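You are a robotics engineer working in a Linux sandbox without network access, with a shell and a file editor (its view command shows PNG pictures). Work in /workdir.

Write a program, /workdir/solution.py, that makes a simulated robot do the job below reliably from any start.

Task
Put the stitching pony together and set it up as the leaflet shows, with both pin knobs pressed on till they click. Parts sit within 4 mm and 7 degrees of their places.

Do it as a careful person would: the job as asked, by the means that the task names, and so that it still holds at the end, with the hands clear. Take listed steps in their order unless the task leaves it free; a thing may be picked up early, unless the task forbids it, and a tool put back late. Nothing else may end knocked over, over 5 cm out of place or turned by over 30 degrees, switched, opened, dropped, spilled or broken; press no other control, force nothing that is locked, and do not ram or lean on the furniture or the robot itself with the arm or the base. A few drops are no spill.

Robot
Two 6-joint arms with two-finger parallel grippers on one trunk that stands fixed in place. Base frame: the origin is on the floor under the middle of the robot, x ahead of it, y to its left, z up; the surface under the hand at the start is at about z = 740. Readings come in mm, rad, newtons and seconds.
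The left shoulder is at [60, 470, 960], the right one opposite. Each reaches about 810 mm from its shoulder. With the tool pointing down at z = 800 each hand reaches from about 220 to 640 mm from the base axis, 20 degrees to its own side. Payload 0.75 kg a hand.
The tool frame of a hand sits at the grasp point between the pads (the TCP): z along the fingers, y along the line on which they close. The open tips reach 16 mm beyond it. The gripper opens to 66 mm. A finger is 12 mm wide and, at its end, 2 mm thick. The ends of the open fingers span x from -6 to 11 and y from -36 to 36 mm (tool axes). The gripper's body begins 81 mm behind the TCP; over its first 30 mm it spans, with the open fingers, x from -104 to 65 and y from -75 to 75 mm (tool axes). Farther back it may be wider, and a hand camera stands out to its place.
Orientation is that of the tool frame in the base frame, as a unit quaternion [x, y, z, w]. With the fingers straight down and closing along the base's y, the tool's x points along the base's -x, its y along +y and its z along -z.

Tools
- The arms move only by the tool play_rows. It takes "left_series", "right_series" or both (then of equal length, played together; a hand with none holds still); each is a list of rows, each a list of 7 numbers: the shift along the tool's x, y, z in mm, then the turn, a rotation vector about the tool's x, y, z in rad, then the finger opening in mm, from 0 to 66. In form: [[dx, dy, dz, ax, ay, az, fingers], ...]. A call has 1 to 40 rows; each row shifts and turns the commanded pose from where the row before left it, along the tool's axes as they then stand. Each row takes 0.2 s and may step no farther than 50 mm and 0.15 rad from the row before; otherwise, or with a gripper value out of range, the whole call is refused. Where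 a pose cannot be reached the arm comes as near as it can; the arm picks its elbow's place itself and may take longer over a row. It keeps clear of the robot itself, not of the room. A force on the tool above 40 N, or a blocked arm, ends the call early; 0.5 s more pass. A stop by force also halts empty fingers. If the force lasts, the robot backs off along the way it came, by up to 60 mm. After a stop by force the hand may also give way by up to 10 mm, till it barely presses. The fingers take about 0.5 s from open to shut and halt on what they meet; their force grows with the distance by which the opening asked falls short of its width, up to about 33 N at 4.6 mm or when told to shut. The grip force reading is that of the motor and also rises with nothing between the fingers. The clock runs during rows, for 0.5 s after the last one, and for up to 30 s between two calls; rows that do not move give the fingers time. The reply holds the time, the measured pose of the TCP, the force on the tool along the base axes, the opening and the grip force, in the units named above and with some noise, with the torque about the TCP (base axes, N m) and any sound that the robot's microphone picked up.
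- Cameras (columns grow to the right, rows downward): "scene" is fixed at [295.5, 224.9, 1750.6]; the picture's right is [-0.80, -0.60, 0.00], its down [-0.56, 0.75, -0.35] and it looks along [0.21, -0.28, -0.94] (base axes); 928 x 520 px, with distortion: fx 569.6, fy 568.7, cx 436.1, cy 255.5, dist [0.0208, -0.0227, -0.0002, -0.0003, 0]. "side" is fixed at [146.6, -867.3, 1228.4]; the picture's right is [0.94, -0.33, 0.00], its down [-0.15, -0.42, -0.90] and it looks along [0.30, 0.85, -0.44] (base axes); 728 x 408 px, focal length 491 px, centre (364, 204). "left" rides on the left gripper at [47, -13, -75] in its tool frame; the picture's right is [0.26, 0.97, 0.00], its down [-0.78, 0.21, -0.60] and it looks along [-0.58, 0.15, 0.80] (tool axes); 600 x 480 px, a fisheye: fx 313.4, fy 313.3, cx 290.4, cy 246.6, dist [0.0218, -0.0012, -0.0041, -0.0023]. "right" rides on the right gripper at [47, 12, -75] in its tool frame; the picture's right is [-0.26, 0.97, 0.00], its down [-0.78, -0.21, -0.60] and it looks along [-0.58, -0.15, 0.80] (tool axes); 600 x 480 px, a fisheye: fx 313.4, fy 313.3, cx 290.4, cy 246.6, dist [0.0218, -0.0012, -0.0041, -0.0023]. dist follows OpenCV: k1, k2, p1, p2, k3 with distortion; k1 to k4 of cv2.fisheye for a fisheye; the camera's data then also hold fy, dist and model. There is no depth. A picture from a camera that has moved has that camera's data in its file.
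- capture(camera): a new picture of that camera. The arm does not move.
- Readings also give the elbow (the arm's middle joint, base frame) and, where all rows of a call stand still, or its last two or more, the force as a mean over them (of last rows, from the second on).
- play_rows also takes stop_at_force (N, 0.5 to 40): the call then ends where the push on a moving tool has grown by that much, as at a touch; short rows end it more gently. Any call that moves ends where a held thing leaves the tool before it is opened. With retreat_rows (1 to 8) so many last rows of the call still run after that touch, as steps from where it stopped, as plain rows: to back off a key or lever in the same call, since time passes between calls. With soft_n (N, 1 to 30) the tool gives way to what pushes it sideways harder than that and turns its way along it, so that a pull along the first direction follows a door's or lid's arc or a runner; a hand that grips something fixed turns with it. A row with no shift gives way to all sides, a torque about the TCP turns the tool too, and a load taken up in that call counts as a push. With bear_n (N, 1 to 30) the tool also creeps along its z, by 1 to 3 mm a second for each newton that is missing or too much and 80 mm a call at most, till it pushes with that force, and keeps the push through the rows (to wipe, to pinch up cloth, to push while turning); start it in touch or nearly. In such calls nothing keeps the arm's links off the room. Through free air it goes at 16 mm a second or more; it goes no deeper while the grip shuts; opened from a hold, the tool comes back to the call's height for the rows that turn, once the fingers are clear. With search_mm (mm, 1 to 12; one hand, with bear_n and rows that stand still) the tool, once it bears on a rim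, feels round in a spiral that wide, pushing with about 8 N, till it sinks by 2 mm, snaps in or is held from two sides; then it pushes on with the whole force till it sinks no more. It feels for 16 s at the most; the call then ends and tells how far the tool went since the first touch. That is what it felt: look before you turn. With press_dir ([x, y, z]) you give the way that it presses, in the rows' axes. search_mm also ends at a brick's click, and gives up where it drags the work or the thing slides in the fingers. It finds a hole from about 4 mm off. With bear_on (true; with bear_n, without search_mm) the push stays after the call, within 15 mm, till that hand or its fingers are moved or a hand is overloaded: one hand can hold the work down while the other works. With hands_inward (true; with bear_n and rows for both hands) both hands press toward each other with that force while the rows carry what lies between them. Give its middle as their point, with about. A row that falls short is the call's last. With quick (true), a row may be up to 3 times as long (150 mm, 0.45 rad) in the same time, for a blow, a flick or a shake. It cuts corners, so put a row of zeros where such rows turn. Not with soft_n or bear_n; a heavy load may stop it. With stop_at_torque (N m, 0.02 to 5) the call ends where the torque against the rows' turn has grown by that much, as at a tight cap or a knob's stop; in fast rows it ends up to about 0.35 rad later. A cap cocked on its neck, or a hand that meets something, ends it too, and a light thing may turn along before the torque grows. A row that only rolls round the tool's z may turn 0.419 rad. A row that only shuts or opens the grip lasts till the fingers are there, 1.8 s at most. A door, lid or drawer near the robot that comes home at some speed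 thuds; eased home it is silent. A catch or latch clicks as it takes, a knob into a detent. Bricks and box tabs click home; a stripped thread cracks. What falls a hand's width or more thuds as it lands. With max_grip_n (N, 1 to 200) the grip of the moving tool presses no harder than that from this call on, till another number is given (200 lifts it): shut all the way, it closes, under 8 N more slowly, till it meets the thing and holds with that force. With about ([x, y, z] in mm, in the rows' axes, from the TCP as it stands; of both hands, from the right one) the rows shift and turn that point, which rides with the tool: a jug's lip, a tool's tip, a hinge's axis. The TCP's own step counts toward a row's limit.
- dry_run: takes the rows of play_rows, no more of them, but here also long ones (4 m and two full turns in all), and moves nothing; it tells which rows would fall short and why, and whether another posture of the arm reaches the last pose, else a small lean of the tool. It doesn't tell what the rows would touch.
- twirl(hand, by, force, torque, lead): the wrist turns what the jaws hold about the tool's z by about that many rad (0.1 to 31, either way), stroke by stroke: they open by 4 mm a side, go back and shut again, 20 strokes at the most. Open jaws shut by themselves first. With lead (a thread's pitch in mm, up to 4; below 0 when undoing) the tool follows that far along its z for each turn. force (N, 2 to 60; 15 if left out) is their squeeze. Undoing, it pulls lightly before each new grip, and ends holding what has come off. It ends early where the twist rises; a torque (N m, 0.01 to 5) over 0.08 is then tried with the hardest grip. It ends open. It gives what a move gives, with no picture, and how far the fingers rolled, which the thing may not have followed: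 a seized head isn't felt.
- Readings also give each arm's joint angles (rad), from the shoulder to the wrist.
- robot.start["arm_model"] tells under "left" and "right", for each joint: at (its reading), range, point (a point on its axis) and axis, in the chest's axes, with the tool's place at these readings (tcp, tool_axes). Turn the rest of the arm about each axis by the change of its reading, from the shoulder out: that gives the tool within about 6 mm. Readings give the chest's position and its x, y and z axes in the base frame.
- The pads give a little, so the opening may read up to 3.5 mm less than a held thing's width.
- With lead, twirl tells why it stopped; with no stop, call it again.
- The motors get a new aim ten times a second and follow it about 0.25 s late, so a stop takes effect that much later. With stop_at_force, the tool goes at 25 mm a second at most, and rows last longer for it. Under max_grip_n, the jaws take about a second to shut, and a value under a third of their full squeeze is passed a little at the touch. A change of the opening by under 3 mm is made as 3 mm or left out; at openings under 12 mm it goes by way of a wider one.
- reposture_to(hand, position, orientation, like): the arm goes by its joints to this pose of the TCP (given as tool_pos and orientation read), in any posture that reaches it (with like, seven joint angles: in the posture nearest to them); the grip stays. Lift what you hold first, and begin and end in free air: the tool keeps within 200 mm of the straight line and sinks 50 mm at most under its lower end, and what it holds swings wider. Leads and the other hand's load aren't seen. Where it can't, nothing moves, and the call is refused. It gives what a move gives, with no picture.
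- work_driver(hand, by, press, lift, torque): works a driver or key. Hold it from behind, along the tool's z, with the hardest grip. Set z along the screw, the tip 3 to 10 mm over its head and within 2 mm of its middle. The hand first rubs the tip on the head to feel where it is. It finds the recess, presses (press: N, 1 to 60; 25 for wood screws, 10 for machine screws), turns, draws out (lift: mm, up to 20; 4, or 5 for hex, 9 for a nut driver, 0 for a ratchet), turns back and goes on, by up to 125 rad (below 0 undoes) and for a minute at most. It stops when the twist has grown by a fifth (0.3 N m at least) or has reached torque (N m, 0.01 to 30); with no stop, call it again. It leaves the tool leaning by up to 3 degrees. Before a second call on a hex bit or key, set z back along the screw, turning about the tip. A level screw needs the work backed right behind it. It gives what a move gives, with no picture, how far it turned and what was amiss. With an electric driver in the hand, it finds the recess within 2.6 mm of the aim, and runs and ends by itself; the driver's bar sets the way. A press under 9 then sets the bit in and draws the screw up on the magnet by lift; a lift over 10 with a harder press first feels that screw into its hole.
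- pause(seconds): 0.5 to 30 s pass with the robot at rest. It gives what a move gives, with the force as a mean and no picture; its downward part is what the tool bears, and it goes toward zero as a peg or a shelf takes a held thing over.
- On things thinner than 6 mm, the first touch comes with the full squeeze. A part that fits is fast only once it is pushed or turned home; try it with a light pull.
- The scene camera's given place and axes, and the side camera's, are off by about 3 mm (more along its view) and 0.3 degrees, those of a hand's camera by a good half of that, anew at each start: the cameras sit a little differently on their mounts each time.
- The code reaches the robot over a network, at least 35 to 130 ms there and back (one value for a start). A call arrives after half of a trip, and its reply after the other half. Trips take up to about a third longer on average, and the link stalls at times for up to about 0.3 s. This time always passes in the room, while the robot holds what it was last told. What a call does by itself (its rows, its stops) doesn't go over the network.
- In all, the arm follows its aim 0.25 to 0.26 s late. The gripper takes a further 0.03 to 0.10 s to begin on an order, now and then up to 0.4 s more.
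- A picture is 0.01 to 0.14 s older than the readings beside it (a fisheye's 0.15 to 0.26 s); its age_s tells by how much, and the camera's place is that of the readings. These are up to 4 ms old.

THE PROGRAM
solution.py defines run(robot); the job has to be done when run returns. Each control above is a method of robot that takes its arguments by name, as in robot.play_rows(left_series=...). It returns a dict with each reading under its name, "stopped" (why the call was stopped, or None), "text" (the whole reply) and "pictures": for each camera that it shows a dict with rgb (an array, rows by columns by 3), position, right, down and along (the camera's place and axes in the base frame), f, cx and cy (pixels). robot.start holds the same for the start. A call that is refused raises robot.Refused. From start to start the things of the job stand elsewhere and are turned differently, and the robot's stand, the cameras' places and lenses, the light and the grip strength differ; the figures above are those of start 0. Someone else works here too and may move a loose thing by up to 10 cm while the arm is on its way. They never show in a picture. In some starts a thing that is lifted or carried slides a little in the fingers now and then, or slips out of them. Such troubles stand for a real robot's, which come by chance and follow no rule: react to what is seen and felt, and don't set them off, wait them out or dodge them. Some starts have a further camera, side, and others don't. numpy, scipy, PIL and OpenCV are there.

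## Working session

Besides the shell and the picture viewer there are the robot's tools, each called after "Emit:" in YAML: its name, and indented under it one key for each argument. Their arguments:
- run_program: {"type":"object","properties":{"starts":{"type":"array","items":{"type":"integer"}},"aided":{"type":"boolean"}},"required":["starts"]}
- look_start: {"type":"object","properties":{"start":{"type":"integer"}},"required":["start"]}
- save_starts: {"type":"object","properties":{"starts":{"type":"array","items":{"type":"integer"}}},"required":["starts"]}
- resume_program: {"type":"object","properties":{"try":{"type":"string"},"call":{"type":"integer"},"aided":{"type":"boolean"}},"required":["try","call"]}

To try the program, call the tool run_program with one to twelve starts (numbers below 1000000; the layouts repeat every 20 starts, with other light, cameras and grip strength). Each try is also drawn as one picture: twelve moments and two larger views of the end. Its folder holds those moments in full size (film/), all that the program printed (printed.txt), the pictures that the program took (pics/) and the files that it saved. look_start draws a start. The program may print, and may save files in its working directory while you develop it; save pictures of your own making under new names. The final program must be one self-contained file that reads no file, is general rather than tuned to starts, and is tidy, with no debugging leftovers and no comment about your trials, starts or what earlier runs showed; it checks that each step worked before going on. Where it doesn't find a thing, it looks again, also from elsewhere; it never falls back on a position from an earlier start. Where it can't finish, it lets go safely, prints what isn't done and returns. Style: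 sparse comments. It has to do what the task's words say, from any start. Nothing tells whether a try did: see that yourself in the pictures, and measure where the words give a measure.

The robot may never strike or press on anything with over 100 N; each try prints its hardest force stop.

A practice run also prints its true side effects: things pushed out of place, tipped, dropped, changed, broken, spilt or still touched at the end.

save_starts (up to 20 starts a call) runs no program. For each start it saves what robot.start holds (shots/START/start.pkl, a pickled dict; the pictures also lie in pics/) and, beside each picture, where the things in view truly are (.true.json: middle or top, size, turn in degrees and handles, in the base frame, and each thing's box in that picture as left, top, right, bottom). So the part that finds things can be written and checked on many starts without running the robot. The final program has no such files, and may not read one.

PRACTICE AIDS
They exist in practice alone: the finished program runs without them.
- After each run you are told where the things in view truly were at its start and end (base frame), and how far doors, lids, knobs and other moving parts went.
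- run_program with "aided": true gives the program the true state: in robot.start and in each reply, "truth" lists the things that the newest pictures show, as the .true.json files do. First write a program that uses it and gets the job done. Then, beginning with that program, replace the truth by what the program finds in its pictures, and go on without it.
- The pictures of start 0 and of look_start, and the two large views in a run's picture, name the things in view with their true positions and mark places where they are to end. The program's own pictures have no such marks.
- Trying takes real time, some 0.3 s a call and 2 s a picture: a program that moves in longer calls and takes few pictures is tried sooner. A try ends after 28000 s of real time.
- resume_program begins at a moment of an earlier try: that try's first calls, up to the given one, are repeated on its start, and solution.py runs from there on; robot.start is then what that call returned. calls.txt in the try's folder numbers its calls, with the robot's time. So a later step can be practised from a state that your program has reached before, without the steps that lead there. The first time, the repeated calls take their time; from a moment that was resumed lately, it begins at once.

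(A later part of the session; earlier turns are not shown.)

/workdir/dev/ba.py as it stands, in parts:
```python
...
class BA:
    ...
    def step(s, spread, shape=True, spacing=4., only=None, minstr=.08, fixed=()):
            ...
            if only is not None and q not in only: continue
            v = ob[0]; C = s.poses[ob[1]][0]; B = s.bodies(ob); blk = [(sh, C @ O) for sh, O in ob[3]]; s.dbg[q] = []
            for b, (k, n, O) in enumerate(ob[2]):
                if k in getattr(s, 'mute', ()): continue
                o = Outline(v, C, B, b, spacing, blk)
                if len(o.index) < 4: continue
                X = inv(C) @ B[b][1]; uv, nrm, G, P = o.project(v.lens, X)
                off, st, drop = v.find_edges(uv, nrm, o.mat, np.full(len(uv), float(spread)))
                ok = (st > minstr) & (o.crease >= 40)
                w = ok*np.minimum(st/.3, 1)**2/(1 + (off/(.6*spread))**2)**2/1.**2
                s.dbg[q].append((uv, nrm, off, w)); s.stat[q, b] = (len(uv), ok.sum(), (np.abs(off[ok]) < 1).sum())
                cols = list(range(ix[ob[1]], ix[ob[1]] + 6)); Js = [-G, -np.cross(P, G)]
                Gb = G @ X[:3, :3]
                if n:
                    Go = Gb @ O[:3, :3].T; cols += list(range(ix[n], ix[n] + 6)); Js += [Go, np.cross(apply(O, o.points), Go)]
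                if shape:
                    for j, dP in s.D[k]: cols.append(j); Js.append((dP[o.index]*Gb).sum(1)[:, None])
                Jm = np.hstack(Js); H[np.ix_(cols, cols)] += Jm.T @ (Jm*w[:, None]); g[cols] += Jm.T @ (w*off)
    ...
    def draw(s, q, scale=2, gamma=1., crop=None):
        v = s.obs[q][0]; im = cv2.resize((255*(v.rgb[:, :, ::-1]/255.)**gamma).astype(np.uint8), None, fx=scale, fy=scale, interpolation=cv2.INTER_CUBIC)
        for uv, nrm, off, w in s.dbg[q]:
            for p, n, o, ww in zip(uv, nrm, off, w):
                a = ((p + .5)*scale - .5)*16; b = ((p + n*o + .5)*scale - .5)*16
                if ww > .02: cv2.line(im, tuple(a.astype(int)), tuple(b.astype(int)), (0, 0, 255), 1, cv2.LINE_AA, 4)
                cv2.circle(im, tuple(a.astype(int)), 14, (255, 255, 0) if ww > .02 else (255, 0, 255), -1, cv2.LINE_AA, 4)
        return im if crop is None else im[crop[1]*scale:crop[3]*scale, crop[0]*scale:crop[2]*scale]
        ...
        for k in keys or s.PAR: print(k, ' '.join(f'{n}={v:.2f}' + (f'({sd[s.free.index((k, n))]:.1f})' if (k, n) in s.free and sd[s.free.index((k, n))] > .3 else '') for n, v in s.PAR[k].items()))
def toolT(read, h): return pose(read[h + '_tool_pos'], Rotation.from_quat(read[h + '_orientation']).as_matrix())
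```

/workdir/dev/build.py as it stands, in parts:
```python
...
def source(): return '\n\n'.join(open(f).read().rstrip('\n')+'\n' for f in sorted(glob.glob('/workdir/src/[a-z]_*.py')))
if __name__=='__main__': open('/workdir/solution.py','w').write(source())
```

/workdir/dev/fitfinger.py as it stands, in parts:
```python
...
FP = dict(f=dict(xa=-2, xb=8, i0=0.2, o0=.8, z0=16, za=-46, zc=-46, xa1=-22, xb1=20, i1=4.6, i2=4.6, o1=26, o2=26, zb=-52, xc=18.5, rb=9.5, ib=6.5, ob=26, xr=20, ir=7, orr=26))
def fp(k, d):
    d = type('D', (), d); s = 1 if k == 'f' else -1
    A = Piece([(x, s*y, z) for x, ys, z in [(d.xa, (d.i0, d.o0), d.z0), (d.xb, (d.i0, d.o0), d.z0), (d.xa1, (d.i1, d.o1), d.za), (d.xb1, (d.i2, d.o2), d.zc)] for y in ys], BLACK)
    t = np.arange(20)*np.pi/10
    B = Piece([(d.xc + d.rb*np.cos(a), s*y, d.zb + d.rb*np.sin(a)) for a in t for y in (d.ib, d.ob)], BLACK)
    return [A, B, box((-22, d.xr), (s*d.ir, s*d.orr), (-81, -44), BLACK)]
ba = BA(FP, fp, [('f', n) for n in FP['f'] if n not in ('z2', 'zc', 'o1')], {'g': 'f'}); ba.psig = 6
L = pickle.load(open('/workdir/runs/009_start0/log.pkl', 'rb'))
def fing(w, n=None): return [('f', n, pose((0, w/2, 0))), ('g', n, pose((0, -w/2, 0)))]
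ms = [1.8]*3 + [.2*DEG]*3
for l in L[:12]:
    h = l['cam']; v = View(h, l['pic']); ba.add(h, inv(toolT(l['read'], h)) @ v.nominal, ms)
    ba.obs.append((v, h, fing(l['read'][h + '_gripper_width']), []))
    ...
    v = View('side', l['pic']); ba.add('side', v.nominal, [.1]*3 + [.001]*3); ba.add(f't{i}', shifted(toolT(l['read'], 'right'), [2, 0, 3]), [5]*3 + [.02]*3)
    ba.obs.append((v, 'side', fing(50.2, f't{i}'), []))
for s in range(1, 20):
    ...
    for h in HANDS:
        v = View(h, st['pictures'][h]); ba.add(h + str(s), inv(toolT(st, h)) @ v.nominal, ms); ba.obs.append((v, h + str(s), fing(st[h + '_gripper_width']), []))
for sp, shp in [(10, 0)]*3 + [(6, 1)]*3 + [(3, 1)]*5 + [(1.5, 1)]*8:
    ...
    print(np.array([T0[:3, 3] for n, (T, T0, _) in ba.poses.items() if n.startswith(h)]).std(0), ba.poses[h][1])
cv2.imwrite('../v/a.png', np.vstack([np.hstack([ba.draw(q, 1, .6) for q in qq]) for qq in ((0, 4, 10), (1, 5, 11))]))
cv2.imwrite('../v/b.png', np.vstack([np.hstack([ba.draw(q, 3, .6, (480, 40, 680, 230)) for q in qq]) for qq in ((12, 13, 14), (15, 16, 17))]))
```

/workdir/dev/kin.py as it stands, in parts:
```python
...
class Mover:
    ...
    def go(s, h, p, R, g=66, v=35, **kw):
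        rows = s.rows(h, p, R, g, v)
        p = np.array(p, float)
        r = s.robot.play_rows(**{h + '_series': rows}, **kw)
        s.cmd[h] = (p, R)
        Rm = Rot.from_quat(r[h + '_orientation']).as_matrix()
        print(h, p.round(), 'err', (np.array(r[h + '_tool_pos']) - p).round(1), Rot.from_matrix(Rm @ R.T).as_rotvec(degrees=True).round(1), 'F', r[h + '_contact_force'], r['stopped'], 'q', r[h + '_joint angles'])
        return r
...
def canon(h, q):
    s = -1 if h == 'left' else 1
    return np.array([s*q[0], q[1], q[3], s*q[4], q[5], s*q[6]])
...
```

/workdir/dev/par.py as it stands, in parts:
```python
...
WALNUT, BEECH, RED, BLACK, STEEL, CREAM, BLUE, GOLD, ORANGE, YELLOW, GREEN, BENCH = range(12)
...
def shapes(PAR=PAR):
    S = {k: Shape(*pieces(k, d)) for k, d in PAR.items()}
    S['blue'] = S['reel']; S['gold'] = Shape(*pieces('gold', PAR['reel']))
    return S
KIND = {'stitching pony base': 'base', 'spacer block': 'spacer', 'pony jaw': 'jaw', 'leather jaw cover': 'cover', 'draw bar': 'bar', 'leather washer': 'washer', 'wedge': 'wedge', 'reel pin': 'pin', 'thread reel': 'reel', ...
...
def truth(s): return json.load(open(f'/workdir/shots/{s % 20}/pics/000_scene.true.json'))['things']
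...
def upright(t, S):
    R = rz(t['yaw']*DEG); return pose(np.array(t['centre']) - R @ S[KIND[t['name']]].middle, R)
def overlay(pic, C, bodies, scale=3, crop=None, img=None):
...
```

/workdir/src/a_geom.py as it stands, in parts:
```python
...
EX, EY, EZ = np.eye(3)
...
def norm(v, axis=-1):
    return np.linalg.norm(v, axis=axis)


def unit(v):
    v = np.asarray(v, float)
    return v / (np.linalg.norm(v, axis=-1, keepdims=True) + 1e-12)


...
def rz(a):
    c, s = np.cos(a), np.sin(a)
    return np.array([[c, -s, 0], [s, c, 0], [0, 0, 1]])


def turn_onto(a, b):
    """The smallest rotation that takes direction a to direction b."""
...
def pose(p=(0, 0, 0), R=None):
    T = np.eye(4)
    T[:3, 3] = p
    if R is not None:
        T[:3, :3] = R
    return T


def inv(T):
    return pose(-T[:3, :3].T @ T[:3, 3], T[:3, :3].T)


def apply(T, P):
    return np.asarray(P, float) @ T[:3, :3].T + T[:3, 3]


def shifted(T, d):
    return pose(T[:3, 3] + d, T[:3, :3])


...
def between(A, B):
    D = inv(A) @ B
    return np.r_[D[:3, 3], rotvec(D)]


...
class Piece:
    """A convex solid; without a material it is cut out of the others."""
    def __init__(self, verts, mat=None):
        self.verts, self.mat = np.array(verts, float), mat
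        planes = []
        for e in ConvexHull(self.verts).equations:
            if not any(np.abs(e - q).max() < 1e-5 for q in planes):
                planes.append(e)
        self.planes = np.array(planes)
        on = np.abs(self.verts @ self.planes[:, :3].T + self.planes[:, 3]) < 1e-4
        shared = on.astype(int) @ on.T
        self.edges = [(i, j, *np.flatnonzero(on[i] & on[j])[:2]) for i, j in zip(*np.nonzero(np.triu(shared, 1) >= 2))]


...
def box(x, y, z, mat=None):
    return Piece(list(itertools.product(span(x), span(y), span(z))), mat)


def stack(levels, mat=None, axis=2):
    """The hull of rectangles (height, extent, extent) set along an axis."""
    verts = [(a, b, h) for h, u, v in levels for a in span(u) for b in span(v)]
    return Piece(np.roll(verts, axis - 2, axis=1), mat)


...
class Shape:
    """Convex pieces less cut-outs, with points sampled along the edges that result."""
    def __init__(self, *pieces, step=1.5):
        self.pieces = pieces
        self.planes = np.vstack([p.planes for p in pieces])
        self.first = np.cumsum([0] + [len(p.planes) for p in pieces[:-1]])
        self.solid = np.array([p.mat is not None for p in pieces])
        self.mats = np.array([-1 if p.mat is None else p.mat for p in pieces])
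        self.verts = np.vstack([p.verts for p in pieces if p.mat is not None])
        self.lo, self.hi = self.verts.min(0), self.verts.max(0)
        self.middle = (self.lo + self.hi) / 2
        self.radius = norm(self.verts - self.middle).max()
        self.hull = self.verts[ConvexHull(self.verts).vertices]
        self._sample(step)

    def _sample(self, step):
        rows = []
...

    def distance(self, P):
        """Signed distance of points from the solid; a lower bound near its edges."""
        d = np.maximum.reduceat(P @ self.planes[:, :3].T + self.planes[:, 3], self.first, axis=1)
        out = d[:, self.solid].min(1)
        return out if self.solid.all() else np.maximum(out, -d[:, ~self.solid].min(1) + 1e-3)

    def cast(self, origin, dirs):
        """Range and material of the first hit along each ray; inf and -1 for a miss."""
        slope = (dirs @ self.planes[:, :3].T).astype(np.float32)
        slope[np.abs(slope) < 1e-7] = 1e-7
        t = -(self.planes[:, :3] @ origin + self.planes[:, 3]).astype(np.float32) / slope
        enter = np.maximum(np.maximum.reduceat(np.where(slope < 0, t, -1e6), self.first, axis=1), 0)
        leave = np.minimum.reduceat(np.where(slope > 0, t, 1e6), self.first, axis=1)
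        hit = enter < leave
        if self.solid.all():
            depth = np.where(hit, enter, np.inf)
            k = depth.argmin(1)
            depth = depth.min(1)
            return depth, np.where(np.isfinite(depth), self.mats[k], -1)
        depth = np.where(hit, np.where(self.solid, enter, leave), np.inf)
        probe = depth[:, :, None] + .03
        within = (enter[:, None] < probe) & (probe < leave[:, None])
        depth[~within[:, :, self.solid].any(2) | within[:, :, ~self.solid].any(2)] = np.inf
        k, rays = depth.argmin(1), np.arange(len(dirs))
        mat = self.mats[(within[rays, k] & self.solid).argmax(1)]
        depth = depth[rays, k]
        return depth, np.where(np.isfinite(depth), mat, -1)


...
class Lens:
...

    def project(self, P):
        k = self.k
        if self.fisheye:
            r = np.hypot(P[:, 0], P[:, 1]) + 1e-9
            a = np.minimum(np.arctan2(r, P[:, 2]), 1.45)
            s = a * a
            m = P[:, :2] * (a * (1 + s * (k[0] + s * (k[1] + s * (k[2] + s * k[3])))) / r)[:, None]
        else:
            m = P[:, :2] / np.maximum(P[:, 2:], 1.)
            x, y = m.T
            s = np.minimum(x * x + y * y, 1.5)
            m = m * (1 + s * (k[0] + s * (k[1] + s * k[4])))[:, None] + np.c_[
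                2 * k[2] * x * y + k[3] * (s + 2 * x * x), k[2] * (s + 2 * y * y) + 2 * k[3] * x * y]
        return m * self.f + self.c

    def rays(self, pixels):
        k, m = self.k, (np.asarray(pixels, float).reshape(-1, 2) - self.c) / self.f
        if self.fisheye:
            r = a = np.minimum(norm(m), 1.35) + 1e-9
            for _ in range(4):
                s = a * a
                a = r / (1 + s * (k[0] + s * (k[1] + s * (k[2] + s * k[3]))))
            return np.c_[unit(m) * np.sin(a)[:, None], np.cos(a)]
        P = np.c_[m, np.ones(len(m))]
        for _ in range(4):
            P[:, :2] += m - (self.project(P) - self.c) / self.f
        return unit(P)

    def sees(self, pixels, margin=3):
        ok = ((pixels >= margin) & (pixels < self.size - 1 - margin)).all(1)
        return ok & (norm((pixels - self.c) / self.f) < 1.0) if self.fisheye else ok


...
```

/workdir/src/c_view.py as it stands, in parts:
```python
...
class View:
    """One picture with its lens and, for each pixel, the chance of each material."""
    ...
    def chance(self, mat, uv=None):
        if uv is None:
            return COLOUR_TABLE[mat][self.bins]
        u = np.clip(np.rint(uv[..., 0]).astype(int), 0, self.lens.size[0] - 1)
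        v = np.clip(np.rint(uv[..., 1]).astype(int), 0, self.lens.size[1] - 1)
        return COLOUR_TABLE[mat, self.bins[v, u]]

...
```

```bash
cd /workdir/dev; python3 - <<'E'
s=open('ba.py').read()
s=s.replace("ok = (st > minstr) & (o.crease >= 40)","ok = (st > minstr) & (o.crease >= 40)\n                if hasattr(s, 'filt'): ok &= s.filt(k, o)")
s=s.replace("def toolT(","""def mount(h):
    s = 1 if h == 'left' else -1; r = unit([s*.256, .9667, 0]); a = unit([-.577, s*.1527, .8024]); d = unit(np.cross(a, r))
    return pose((47.15, -s*12.45, -75.4), np.c_[np.cross(d, a), d, a])
def toolT(""")
open('ba.py','w').write(s)
s=open('fitfinger.py').read()
s=s.replace("inv(toolT(l['read'], h)) @ v.nominal","mount(h)").replace("inv(toolT(st, h)) @ v.nominal","mount(h)")
a=s.index('FP ='); b=s.index('def fp')
s=s[:a]+"FP = dict(f=dict(xa=-1.1, xb=8.9, i0=0.1, o0=.5, z0=16, za=-46, zc=-46, xa1=-23.3, xb1=21.2, i1=5, i2=5, o1=26, o2=28, zb=-50.3, xc=18.4, rb=9.3, ib=7, ob=26.4, xr=20.4, ir=6.6, orr=26))\n"+s[b:]
s=s.replace("[('f', n) for n in FP['f'] if n not in ('z2', 'zc', 'o1')]","[('f', n) for n in 'xa xb i0 z0 xa1 xb1 i1 o2'.split()]").replace("ba.psig = 6","ba.psig = 6; ba.filt = lambda k, o: (o.points[:, 2] > -28) & (o.mat >= 0)")
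s=s.replace("(d.i0, d.o0)","(d.i0, d.i0 + d.o0)").replace("(d.i2, d.o2)","(d.i1, d.o2)").replace("(d.i1, d.o1)","(d.i1, d.o2)")
s=s.replace("ms = [1.8]*3 + [.2*DEG]*3","ms = [1.1, 1.1, 2.2] + [.12*DEG]*3")
s=s.replace("ba.obs.append((v, 'side'","if 0: ba.obs.append((v, 'side'").replace("cv2.imwrite('../v/b.png'","if 0: cv2.imwrite('../v/b.png'")
open('fitfinger.py','w').write(s)
E
python3 fitfinger.py 2>&1 | tail -16 | grep -v '^ \['
```

```text
1.5 [18782  6543  6228] 0.5
1.5 [18780  6542  6226] 0.4
1.5 [18806  6555  6261] 0.4
1.5 [18806  6552  6257] 0.4
1.5 [18779  6543  6222] 0.4
f xa=-1.28 xb=9.02 i0=0.05 o0=0.50 z0=16.16(0.3) za=-46.00 zc=-46.00 xa1=-23.03(0.3) xb1=20.87 i1=5.94 i2=5.00 o1=26.00 o2=29.65(0.3) zb=-50.30 xc=18.40 rb=9.30 ib=7.00 ob=26.40 xr=20.40 ir=6.60 orr=26.00
left [ 0.11  0.17 -0.15 -0.    0.03 -0.02] [0.85 1.   2.26 0.04 0.03 0.07]
[0. 0. 0.] [[  0.26  -0.78  -0.58  47.15]
right [ 0.73 -0.3  -0.24  0.01  0.01  0.05] [0.85 1.27 1.49 0.03 0.03 0.07]
[0. 0. 0.] [[ -0.26  -0.78  -0.58  47.15]
```

```bash
cd /workdir
python3 - <<'E'
s=open('/workdir/src/a_geom.py').read()
s=s.replace("""        for e in ConvexHull(self.verts).equations:
""","""        self.hull = ConvexHull(self.verts)
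        for e in self.hull.equations:
""")
s=s.replace("""        self._sample(step)

    def _sample(self, step):""","""        self._sample_edges(step)
        self._sample_faces()

    def _sample_faces(self, count=1500):
        corners = np.vstack([p.verts[p.hull.simplices] for p in self.pieces])
        normals = np.vstack([p.hull.equations[:, :3] * (-1 if p.mat is None else 1) for p in self.pieces])
        area = np.cumsum(norm(np.cross(corners[:, 1] - corners[:, 0], corners[:, 2] - corners[:, 0]))) / 2
        u = np.arange(count)[:, None] * [.8191725, .6710436, .5497005] % 1 + 1e-6
        k, r = np.searchsorted(area, u[:, 0] * area[-1] * .99999), np.sqrt(u[:, 1])
        P = (corners[k] * np.c_[1 - r, r * (1 - u[:, 2]), r * u[:, 2]][:, :, None]).sum(1)
        keep = (self.distance(P + .1 * normals[k]) > 0) & (self.distance(P - .1 * normals[k]) < 0)
        self.face, self.face_normal, self.area = P[keep], normals[k][keep], area[-1] * keep.mean()
        depth = self._depths(self.face - .1 * self.face_normal)
        self.face_mat = self.mats[np.where(self.solid, depth, np.inf).argmin(1)]
        self.centre = self.face.mean(0)

    def _sample_edges(self, step):""")
s=s.replace('''    def distance(self, P):
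        """Signed distance of points from the solid; a lower bound near its edges."""
        d = np.maximum.reduceat(P @ self.planes[:, :3].T + self.planes[:, 3], self.first, axis=1)
''','''    def _depths(self, P):
        return np.maximum.reduceat(P @ self.planes[:, :3].T + self.planes[:, 3], self.first, axis=1)

    def distance(self, P):
        """Signed distance of points from the solid; a lower bound near its edges."""
        d = self._depths(P)
''')
s=s.replace('''    def cast(self, origin, dirs):
        """Range and material''','''    def rests(self):
        """The poses, on a floor at height 0, in which it stays."""
        hull, found = ConvexHull(self.hull), []
        for e in hull.equations:
            if not any(T[2, :3] @ e[:3] < -.999 for T in found):
                T = pose((0, 0, -e[3]), turn_onto(e[:3], -EZ))
                foot, centre = apply(T, self.hull), apply(T, self.centre)
                foot = cv2.convexHull(np.float32(foot[foot[:, 2] < .02, :2]))
                if cv2.pointPolygonTest(foot, (float(centre[0]), float(centre[1])), True) > .03 * centre[2]:
                    found.append(shifted(T, -centre * [1, 1, 0]))
        return found

    def cast(self, origin, dirs):
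        """Range and material''')
a=s.index("    def project(self, P):"); b=s.index("    def rays(self")
s=s[:a]+'''    def project(self, P):
        k, x, y, z = self.k.tolist(), P[..., 0], P[..., 1], P[..., 2]
        if self.fisheye:
            r = np.sqrt(x * x + y * y) + 1e-6
            a = np.minimum(np.arctan2(r, z), 1.45)
            s = a * a
            g = a * (1 + s * (k[0] + s * (k[1] + s * (k[2] + s * k[3])))) / r
            x, y = x * g, y * g
        else:
            x, y = x / np.maximum(z, 1.), y / np.maximum(z, 1.)
            s = np.minimum(x * x + y * y, 1.5)
            g = 1 + s * (k[0] + s * (k[1] + s * k[4])) + 2 * (k[2] * y + k[3] * x)
            x, y = x * g + k[3] * s, y * g + k[2] * s
        return np.stack([x * float(self.f[0]) + float(self.c[0]), y * float(self.f[1]) + float(self.c[1])], -1)

'''+s[b:]
s=s.replace("ok = ((pixels >= margin) & (pixels < self.size - 1 - margin)).all(1)","ok = ((pixels >= margin) & (pixels < self.size - 1 - margin)).all(-1)")
open('/workdir/src/a_geom.py','w').write(s)
E
cd dev; cat > fit1.py <<'E'
from ba import *
def finger(s, m=0.):
    A = stack([(16.1 + m, (-1.3 - m, 9 + m), (s*(.05 - m), s*(.55 + m))), (-46, (-23 - m, 20.9 + m), (s*(5.9 - m), s*(29.6 + m)))], BLACK)
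    B = Piece([(18.4 + (9.3 + m)*np.cos(a), s*y, -50.3 + (9.3 + m)*np.sin(a)) for a in np.arange(10)*np.pi/5 for y in (6 - m, 27 + m)], BLACK)
    return Shape(A, B, box((-28 - m, 22 + m), (s*(5 - m), s*(27 + m)), (-85, -44), BLACK))
FING = [finger(1, 1.5), finger(-1, 1.5)]
def blockers(h, w): return [(FING[0], inv(mount(h)) @ pose((0, w/2, 0))), (FING[1], inv(mount(h)) @ pose((0, -w/2, 0)))]
def evidence(v, blur=0, blk=()):
    E = np.stack([2*v.chance(m) - 1 for m in range(12)]); E[STEEL] = 0
    W, H = v.lens.size; g = np.stack(np.meshgrid(np.arange(0, W, 4), np.arange(0, H, 4)), -1).reshape(-1, 2)
    ok = v.lens.sees(g, 4)
    if len(blk): ok &= cast(blk, np.zeros(3), v.lens.rays(g))[1] < 0
    ok = cv2.resize(ok.reshape(-1, len(np.arange(0, W, 4))).astype(np.uint8), (W, H), interpolation=cv2.INTER_NEAREST)
    E *= ok
    if blur: E = np.stack([cv2.GaussianBlur(e, (0, 0), blur) for e in E])
    return E
def cover(v, E, X, P, Nn, mat, w):
    X = X.astype(np.float32); Pc = P.astype(np.float32) @ X[:, :3, :3].transpose(0, 2, 1) + X[:, None, :3, 3]; nc = Nn.astype(np.float32) @ X[:, :3, :3].transpose(0, 2, 1)
    f = np.maximum(-(Pc*nc).sum(-1)/norm(Pc), 0); uv = np.clip(np.rint(v.lens.project(Pc)).astype(int), 0, v.lens.size - 1)
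    return (E[mat, uv[..., 1], uv[..., 0]]*f) @ w
def jitter(T, sig, rng, c=np.zeros(3)):
    d = rng.normal(size=(len(T), 6))*sig; R = Rotation.from_rotvec(d[:, 3:]).as_matrix(); out = T.copy(); m = T[:, :3, :3] @ c + T[:, :3, 3]
    out[:, :3, :3] = R @ T[:, :3, :3]; out[:, :3, 3] = m + d[:, :3] - out[:, :3, :3] @ c
    return out
def search(score, T, sig, rng, c=np.zeros(3), K=24, n=30, it=14):
    s = score(T); o = np.argsort(-s)[:K]; T, s = T[o], s[o]
    for i in range(it):
        U = jitter(np.repeat(T, n, 0), sig*.83**i*rng.uniform(.2, 1, (len(T)*n, 1)), rng, c); u = score(U).reshape(len(T), n); b = u.argmax(1); u = u.max(1)
        better = u > s; T[better] = U.reshape(len(T), n, 4, 4)[np.arange(len(T)), b][better]; s = np.maximum(s, u)
    o = np.argsort(-s); return T[o], s[o]
if __name__ == '__main__':
    S = shapes(); rng = np.random.default_rng(0); out = {}
    for st in (0, 2, 12):
        L = pickle.load(open(f'/workdir/runs/008_start{st}/log.pkl', 'rb')); V = [View(l['cam'], l['pic']) for l in L[:2]]; Es = [evidence(v, 1) for v in V]
        B = []
        def sc(sh):
            n = 300
            return lambda T: sum(cover(v, E, inv(v.nominal) @ T, sh.face[:n], sh.face_normal[:n], sh.face_mat[:n], np.full(n, sh.area/n)) for v, E in zip(V, Es))
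        for t in truth(st):
            k = KIND[t['name']]; T = upright(t, S)
            if k == 'reel':
                k = max(('blue', 'gold'), key=lambda k: sc(S[k])(T[None])[0])
            if t['tilt'] > 2 or k == 'jaw':
                sh = S[k]; R = Rotation.random(60000, random_state=1).as_matrix(); R = R[np.abs(np.degrees(np.arccos(R[:, 2, 2])) - t['tilt']) < 6][:3000]
                Ts = np.tile(np.eye(4), (len(R), 1, 1)); Ts[:, :3, :3] = R; Ts[:, :3, 3] = t['centre'] - R @ sh.middle
                f = sc(sh); Ts, s = search(lambda T: f(T) - 30*((T[:, :3, :3] @ sh.middle + T[:, :3, 3] - t['centre'])**2).sum(1) - 30*(np.degrees(np.arccos(T[:, 2, 2])) - t['tilt'])**2, Ts, np.array([2]*3 + [.2]*3), rng, sh.middle)
                T = Ts[0]; print(st, k, t['tilt'], t['yaw'], s[:6].round(), T[:3, :3].T.ravel())
            B.append([k, T, t['tilt'] > 2])
        pins = np.array([T[:3, 3] for k, T, _ in B if k == 'pin']); base = B[0][1]
        for k, c in (('tray', pins.mean(0)), ('rack', base[:3, 3] + [0, 230, 0]), ('knob', None)):
            sh = S[k]; N = 6000; f = sc(sh)
            if k == 'knob':
                first = [T for k, T, _ in B if k == 'knob'][0][:3, 3]; Ts = np.array([pose((x, y, 740)) for x in range(280, 700, 6) for y in range(-450, 150, 6)]); others = np.array([T[:2, 3] for kk, T, _ in B if kk in ('knob', 'washer')])
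                Ts = Ts[norm(Ts[:, None, :2, 3] - others).min(1) > 30]
            else: Ts = np.array([pose((*(c[:2] + rng.uniform(-100, 100, 2)), 740), rz(rng.uniform(0, 7))) for _ in range(N)])
            Ts, s = search(f, Ts, np.array([8, 8, 0, 0, 0, .2]), rng); T = Ts[0]
            if k == 'tray' and apply(inv(T), pins.mean(0))[0] > 0: T = T @ pose(R=rz(np.pi))
            print(st, k, T[:3, 3], np.degrees(np.arctan2(T[1, 0], T[0, 0])), s[:4].round()); B.append([k, T, False])
        out[st] = B
        cv2.imwrite(f'../v/m{st}.png', overlay(L[0]['pic'], V[0].nominal, [(S[k], T) for k, T, _ in B], 2, (250, 90, 650, 520)))
    pickle.dump(out, open('init.pkl', 'wb'))
    cv2.imwrite('../v/a.png', np.hstack([cv2.imread(f'../v/m{s}.png') for s in (0, 2, 12)]))
E
time python3 fit1.py
```

```text
0 spacer 82 -90.0 [2606. 2574. 2567. 2562. 2550. 2540.] [ 0.62 -0.2  -0.76  0.77 -0.01  0.63 -0.14 -0.98  0.15]
0 jaw 90 113.0 [6303. 6293. 6288. 6285. 6282. 6276.] [-0.37 -0.13 -0.92 -0.87 -0.3   0.39 -0.33  0.95 -0.01]
0 jaw 87 91.0 [7128. 7083. 7080. 7065. 7036. 7024.] [ 0.31 -0.12 -0.94  0.94 -0.13  0.32 -0.16 -0.98  0.07]
0 wedge 90 66.0 [1045. 1035. 1029. 1027. 1025. 1012.] [-0.46 -0.88  0.13 -0.06 -0.12 -0.99  0.89 -0.46 -0.  ]
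0 tray [350.56  19.82 740.  ] -97.33761222787771 [2181. 2177. 2151. 2145.]
0 rack [565.12 209.96 740.  ] -178.8332202922967 [-10385. -10403. -10422. -10425.]
0 knob [ 530.62 -274.4   740.  ] -9.607413553206214 [489. 488. 488. 487.]
2 spacer 90 -166.0 [5278. 5277. 5271. 5263. 5259. 5256.] [-0.74  0.45 -0.49 -0.41  0.27  0.87  0.53  0.85 -0.01]
2 jaw 90 113.0 [6634. 6568. 6561. 6520. 6495. 6467.] [ 0.19  0.08 -0.98  0.85  0.48  0.2   0.49 -0.87  0.02]
2 jaw 90 -1.0 [6975. 6957. 6897. 6888. 6869. 6866.] [-0.17 -0.22  0.96  0.63  0.72  0.28 -0.76  0.65  0.02]
2 tray [532.32 268.6  740.  ] -11.469572915429097 [7117. 6034. 5758. 5146.]
2 rack [553.24 272.43 740.  ] -12.0488500985934 [9766. 9754. 9739. 9737.]
2 knob [317.33  60.81 740.  ] -37.74444247110379 [554. 543. 542. 540.]
12 spacer 90 10.0 [4695. 4679. 4670. 4658. 4651. 4636.] [-0.02 -0.03  1.    0.55  0.83  0.03 -0.83  0.55  0.  ]
12 jaw 0 -27.0 [-1831. -1860. -1864. -1882. -1890. -1898.] [-0.64  0.76 -0.02 -0.76 -0.64  0.   -0.01  0.02  1.  ]
12 jaw 0 -2.0 [-2529. -2529. -2537. -2547. -2548. -2553.] [-0.91 -0.43 -0.    0.43 -0.91 -0.    0.   -0.    1.  ]
12 tray [458.7  243.99 740.  ] -2.892664291779588 [4851. 4791. 4788. 4764.]
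12 rack [439.14 250.62 740.  ] -2.401456291340036 [6184. 6180. 6168. 6166.]
12 knob [ 575.17 -302.53  740.  ] -13.20697618454695 [236. 236. 236. 234.]
real	0m19.382s
user	0m17.133s
sys	0m0.727s
```

View /workdir/v/a.png

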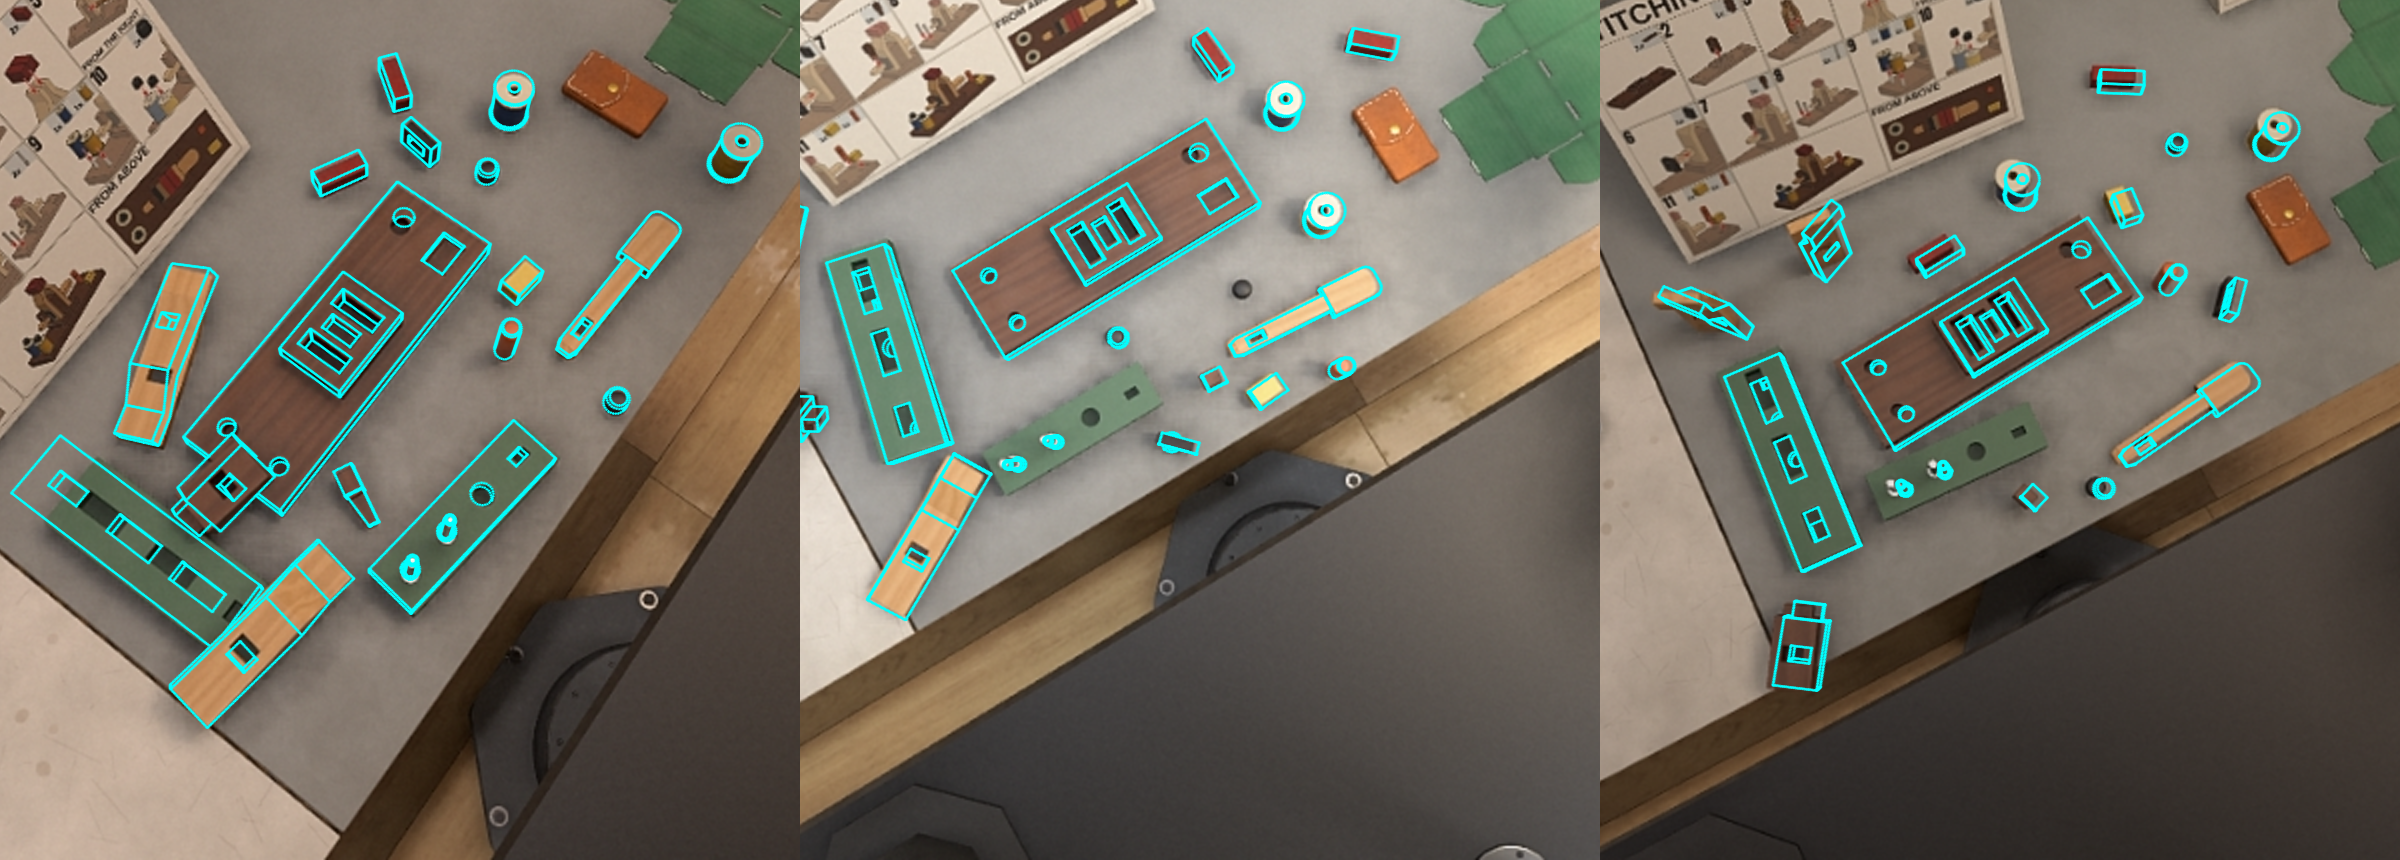

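```bash
cd /workdir/dev; cat > fit2.py <<'E'
from fit1 import *
import kin
INIT = pickle.load(open('init.pkl', 'rb')); rng = np.random.default_rng(0)
ba = BA(PAR, pieces, [], {'blue': 'reel', 'gold': 'reel'}); S = ba.S; meta = []
for st, B in INIT.items():
    L = pickle.load(open(f'/workdir/runs/008_start{st}/log.pkl', 'rb')); bl = []
    for i, (k, T, lying) in enumerate(B):
        if k == 'tray':
            pins = [T for k, T, _ in B if k == 'pin']; T = pose(np.mean([p[:3, 3] for p in pins], 0)*[1, 1, 0] + [0, 0, 740], pins[0][:3, :3]) @ pose((45, 0, 0)); B[i][1] = T
        if lying or k in ('jaw', 'rack') or (k == 'knob' and i > 16) or (k == 'wax' and st == 0): continue
        ba.add(f'{st}.{i}', T, [.4, .4, .3, .001, .001, .4*DEG] if k != 'tray' else [3, 3, .1, .001, .001, .02]); bl.append((k, f'{st}.{i}', np.eye(4)))
    for j, l in enumerate(L):
        h = l['cam']; v = View(h, l['pic']); n = f'{st}c{j}'
        if h in HANDS:
            blk = blockers(h, 66); C0 = toolT(l['read'], h) @ mount(h); E = evidence(v, 2, blk)
            P, Nn, mat, w = [], [], [], []
            for k, nm, _ in bl:
                sh = S[k]; T = ba.poses[nm][0]; m = int(np.clip(sh.area/150, 30, 300)); Pw = apply(T, sh.face[:m])
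                if not v.lens.sees(v.lens.project(apply(inv(C0), Pw)), -40).any(): continue
                P.append(Pw); Nn.append(sh.face_normal[:m] @ T[:3, :3].T); mat.append(sh.face_mat[:m]); w.append(sh.area**.6/m*200/norm(Pw - C0[:3, 3]))
            C = C0; sc = [0]
            if P:
                P, Nn, mat, w = map(np.concatenate, (P, Nn, mat, w)); Ts = jitter(np.repeat(C0[None], 500, 0), np.array([4]*3 + [.05]*3), rng)
                def f(T):
                    X = np.linalg.inv(T); return cover(v, E, X, P, Nn, mat, w) - .02*((T[:, :3, 3] - C0[:3, 3])**2).sum(1)
                Ts, sc = search(f, Ts, np.array([3]*3 + [.02]*3), rng, K=5, n=30, it=10); C = Ts[0]
            ba.add(n, C, [8]*3 + [.06]*3, C0); ba.obs.append((v, n, bl, blk))
        else: ba.add(n, v.nominal, [4]*3 + [.3*DEG]*3); ba.obs.append((v, n, bl, []))
        meta.append((st, j, h, l['read'], l['cmd']))
ba.mute = ('pin',)
for sp in (5, 5, 3, 3, 2, 2, 1.5): t = time.time(); print(sp, ba.step(sp, False, 6.), round(time.time() - t, 1))
Cov = np.linalg.inv(ba.H)
for q, m in enumerate(meta):
    n = ba.obs[q][1]; T, T0, _ = ba.poses[n]; stt = np.sum([v for (a, b), v in ba.stat.items() if a == q] + [(0, 0, 0)], 0); i = ba.ix[n]
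    if m[2] in HANDS: M = mount(m[2]); d = between(T0 @ inv(M), T @ inv(M))
    else: d = between(T0, T)
    if m[0] == 2 or m[1] < 2: print(q, m[:3], stt, (d*[1, 1, 1, 57.3, 57.3, 57.3]).round(1), np.sqrt(np.diag(Cov)[i:i + 3]).max().round(1), kin.canon(m[2], m[3][m[2] + '_joint angles']) if m[2] in HANDS else '')
pickle.dump((ba.poses, meta, INIT), open('st2.pkl', 'wb'))
cv2.imwrite('../v/a.png', np.vstack([np.hstack([ba.draw(q, 1) for q in qq]) for qq in ((48 + 14, 48 + 17, 48 + 19), (48 + 27, 48 + 34, 48 + 44))]))
E
time python3 fit2.py
```

```text
5 [56376 52453 15207] 3.8
5 [56342 53278 24577] 3.2
3 [56449 52342 30849] 3.7
3 [56469 52551 32546] 4.5
2 [56452 51409 34218] 3.7
2 [56497 51566 34675] 4.7
1.5 [56516 50934 35356] 3.8
0 (0, 0, 'scene') [492 486 416] [ 0.9 -0.8 -4.7  0.1 -0.1  0. ] 2.6 
1 (0, 1, 'side') [408 384 315] [-1.9  1.5 -3.8  0.   0.1  0.1] 1.5 
48 (2, 0, 'scene') [437 433 381] [ 0.8  0.9 -5.  -0.   0.2 -0.2] 3.0 
49 (2, 1, 'side') [368 359 294] [-0.9 -1.9 -3.6 -0.1 -0.1 -0.1] 1.6 
50 (2, 2, 'left') [16 16 13] [ 0.   3.2 -3.2  0.1 -1.4 -2.7] 7.5 [-0.09  0.54  1.6  -0.02  0.96  0.92]
51 (2, 3, 'left') [0 0 0] [ 0.  0.  0. -0.  0.  0.] 8.0 [-0.19  0.56  1.56 -0.02  0.96 -0.86]
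52 (2, 4, 'left') [9 5 3] [ 1.6 -0.6  1.   0.6  0.4 -0.9] 7.7 [-0.18  0.7   1.3  -0.02  1.13 -2.15]
53 (2, 5, 'left') [0 0 0] [ 0.  0.  0. -0.  0.  0.] 8.0 [-0.22  0.85  1.05 -0.01  1.   -0.15]
54 (2, 6, 'left') [0 0 0] [ 0.  0.  0. -0.  0.  0.] 8.0 [-0.24  0.8   1.16  0.01  0.71 -2.25]
55 (2, 7, 'left') [39 39 31] [ 0.8  3.5 -2.8 -1.  -1.7 -2.4] 5.8 [-0.14  0.92  0.86 -0.03  1.18  1.3 ]
56 (2, 8, 'left') [49 36 23] [ 8.2 -9.4  3.   0.2  2.   4.1] 5.0 [-0.5   0.23  2.14 -0.02  0.73 -1.85]
57 (2, 9, 'left') [57 55 51] [ 6.2  6.  -7.   1.6 -1.5 -1.6] 4.1 [-0.47  0.12  2.3  -0.02  0.68 -0.03]
58 (2, 10, 'left') [379 368 263] [-5.8  1.5  0.9 -1.6 -1.7 -3.1] 0.9 [-0.36  0.16  2.23 -0.02  0.72  1.38]
59 (2, 11, 'left') [373 364 246] [-4.3 -4.8 -1.   1.3 -1.7 -3.6] 0.6 [-0.73  0.12  2.3   0.04  0.35 -0.44]
60 (2, 12, 'left') [232 227 166] [ 2.8  0.2  1.4  2.   2.  -3.4] 1.4 [-0.76  0.15  2.08  0.04  0.59 -2.07]
61 (2, 13, 'left') [421 405 264] [-1.6 -0.8  0.6  2.5  2.6 -3.6] 0.9 [-0.84  0.17  2.17  0.11  0.33 -1.98]
62 (2, 14, 'left') [529 481 364] [-3.3  4.2 -3.6 -2.4 -0.1 -3. ] 0.5 [-0.67  0.31  1.78 -0.02  0.9   2.23]
63 (2, 15, 'left') [262 158 113] [  3.3   2.9 -12.8   3.7  -3.7  -2.1] 2.9 [-0.64  0.83  1.02 -0.01  1.23 -0.02]
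64 (2, 16, 'left') [369 336 198] [ 1.  -0.1 -1.   1.4  2.8 -2. ] 0.5 [-0.67  1.08  0.51 -0.    1.47 -1.91]
65 (2, 17, 'left') [494 471 349] [-4.   1.4  0.5 -2.5 -1.2 -1.8] 0.4 [-0.57  1.13  0.41 -0.01  1.59  2.  ]
66 (2, 18, 'left') [602 585 453] [-7.  -3.5 -2.   1.1 -2.7 -2.6] 0.3 [-1.01  0.49  1.65  0.    0.96  0.36]
67 (2, 19, 'left') [338 304 229] [-5.6  4.3 -1.6 -2.4 -1.5 -2.5] 0.5 [-0.96  0.53  1.58 -0.01  0.95  1.77]
68 (2, 20, 'left') [439 418 320] [ 2.4 -1.6 -2.8  1.2  3.2 -3.2] 0.5 [-1.07  0.39  1.84  0.04  0.52 -2.26]
69 (2, 21, 'left') [650 603 441] [-6.4 -0.3 -2.6 -0.4 -2.6 -2.7] 0.3 [-0.78  0.7   1.26 -0.01  1.11  0.98]
70 (2, 22, 'left') [513 463 252] [ 2.6 -1.9 -2.7  1.7  2.5 -2.7] 0.4 [-0.89  0.73  1.18  0.01  1.02 -1.89]
71 (2, 23, 'left') [557 438 204] [-2.6 -4.2 -4.3 -0.  -2.6 -2.3] 0.4 [-0.75  1.15  0.41 -0.01  1.45  0.47]
72 (2, 24, 'left') [510 390 271] [ 2.  -2.5 -8.2  2.5  4.1 -2.4] 0.6 [-0.81  0.93  0.86  0.02  0.92 -2.28]
73 (2, 25, 'right') [146 144 125] [-1.9  1.6  0.   3.3  2.2 -0.7] 0.9 [ 0.19  0.7   1.33  0.01  1.11 -0.68]
74 (2, 26, 'right') [123 120 112] [-1.4  3.5 -0.1  2.4 -2.8 -1. ] 0.7 [0.26 0.7  1.32 0.01 1.06 0.93]
75 (2, 27, 'right') [620 593 431] [-6.5 -2.2  1.5 -0.7  2.4 -2.4] 0.3 [ 0.38  0.58  1.55  0.04  0.65 -1.97]
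76 (2, 28, 'right') [434 422 301] [ 1.7  2.5  1.  -2.4 -3.4 -0.8] 0.4 [ 0.48  0.8   1.04 -0.    1.15  2.12]
77 (2, 29, 'right') [631 608 438] [-7.8 -1.2  1.8 -0.1  1.6 -2.9] 0.3 [ 0.54  0.31  2.02  0.07  0.44 -1.76]
78 (2, 30, 'right') [506 460 299] [ 3.7  8.7  0.6 -0.1 -0.6 -3.2] 0.3 [ 0.7   0.26  2.16 -0.14  0.25  1.09]
79 (2, 31, 'right') [401 388 300] [-4.1 -0.2  0.6 -0.3  4.2 -0.2] 0.5 [ 0.38  1.11  0.52  0.01  1.28 -1.8 ]
80 (2, 32, 'right') [252 188 119] [ 8.1  1.3 -2.4 -2.6 -0.8 -1.2] 1.3 [ 0.46  0.84  1.06 -0.02  0.73  2.32]
81 (2, 33, 'right') [594 556 325] [-4.  -1.6  1.6  0.6  2.6 -2. ] 0.3 [ 0.78  0.41  1.83  0.01  0.79 -1.25]
82 (2, 34, 'right') [526 500 351] [-4.2  4.5  1.2  2.1 -2.  -2. ] 0.4 [ 0.93  0.27  1.93 -0.02  0.82  0.6 ]
83 (2, 35, 'right') [581 560 388] [-0.4  5.9  1.3 -0.7 -3.8 -1. ] 0.4 [ 0.95  0.47  1.55 -0.01  1.08  1.71]
84 (2, 36, 'right') [590 568 406] [ 5.9  4.2  1.3 -0.6 -1.  -2.9] 0.3 [ 1.05  0.15  2.22 -0.11  0.35  1.89]
85 (2, 37, 'right') [445 409 293] [-3.7 -4.3  2.6 -0.8  1.2 -2.5] 0.5 [ 0.88  0.18  2.17  0.05  0.45 -2.28]
86 (2, 38, 'right') [449 412 292] [-3.7  5.  -2.8  2.5 -1.6  0. ] 0.4 [0.69 0.93 0.84 0.   1.32 0.47]
87 (2, 39, 'right') [637 603 432] [-2.  -2.2  3.1 -2.5  2.9 -0.7] 0.4 [ 0.59  0.9   0.86  0.01  1.18 -2.32]
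88 (2, 40, 'right') [456 333 185] [-3.2 -1.6 -2.3  0.   1.6 -1.7] 0.6 [ 0.61  0.71  1.24  0.01  0.99 -0.85]
89 (2, 41, 'right') [579 570 426] [-1.7  6.3  2.1  0.9 -3.7 -1.1] 0.3 [ 1.08  0.6   1.48 -0.01  1.03  1.27]
90 (2, 42, 'right') [560 515 330] [-5.9  0.8  1.1  2.3  1.4 -1.9] 0.4 [ 1.01  0.47  1.74 -0.01  0.83 -0.51]
91 (2, 43, 'right') [622 604 424] [ 5.8  7.   3.4 -0.2 -1.7 -2.6] 0.3 [ 1.07  0.49  1.74 -0.08  0.46  1.46]
92 (2, 44, 'right') [544 521 337] [-4.9 10.1  3.8  1.1 -0.2 -2.9] 0.3 [ 1.02  0.43  1.9  -0.04  0.35  0.03]
93 (2, 45, 'right') [494 467 261] [-6.5 -2.3  4.  -0.1  1.8 -2.3] 0.4 [ 0.93  0.5   1.68  0.03  0.6  -1.73]
94 (2, 46, 'right') [511 220  74] [  8.6  -4.1 -11.    3.1   1.1   3.9] 0.7 [ 0.78  1.04  0.61 -0.    1.28 -0.2 ]
95 (2, 47, 'right') [607 530 359] [ 4.1  0.2  3.1 -1.9 -1.9 -1.3] 0.4 [ 0.82  0.95  0.82 -0.02  0.9   2.28]
96 (12, 0, 'scene') [418 416 368] [ 3.7  0.4  2.8 -0.1  0.3  0.1] 2.9 
97 (12, 1, 'side') [289 280 248] [-0.  -3.6 -0.9 -0.2  0.   0.1] 2.3 
real	1m8.983s
user	0m57.343s
sys	0m1.396s
```

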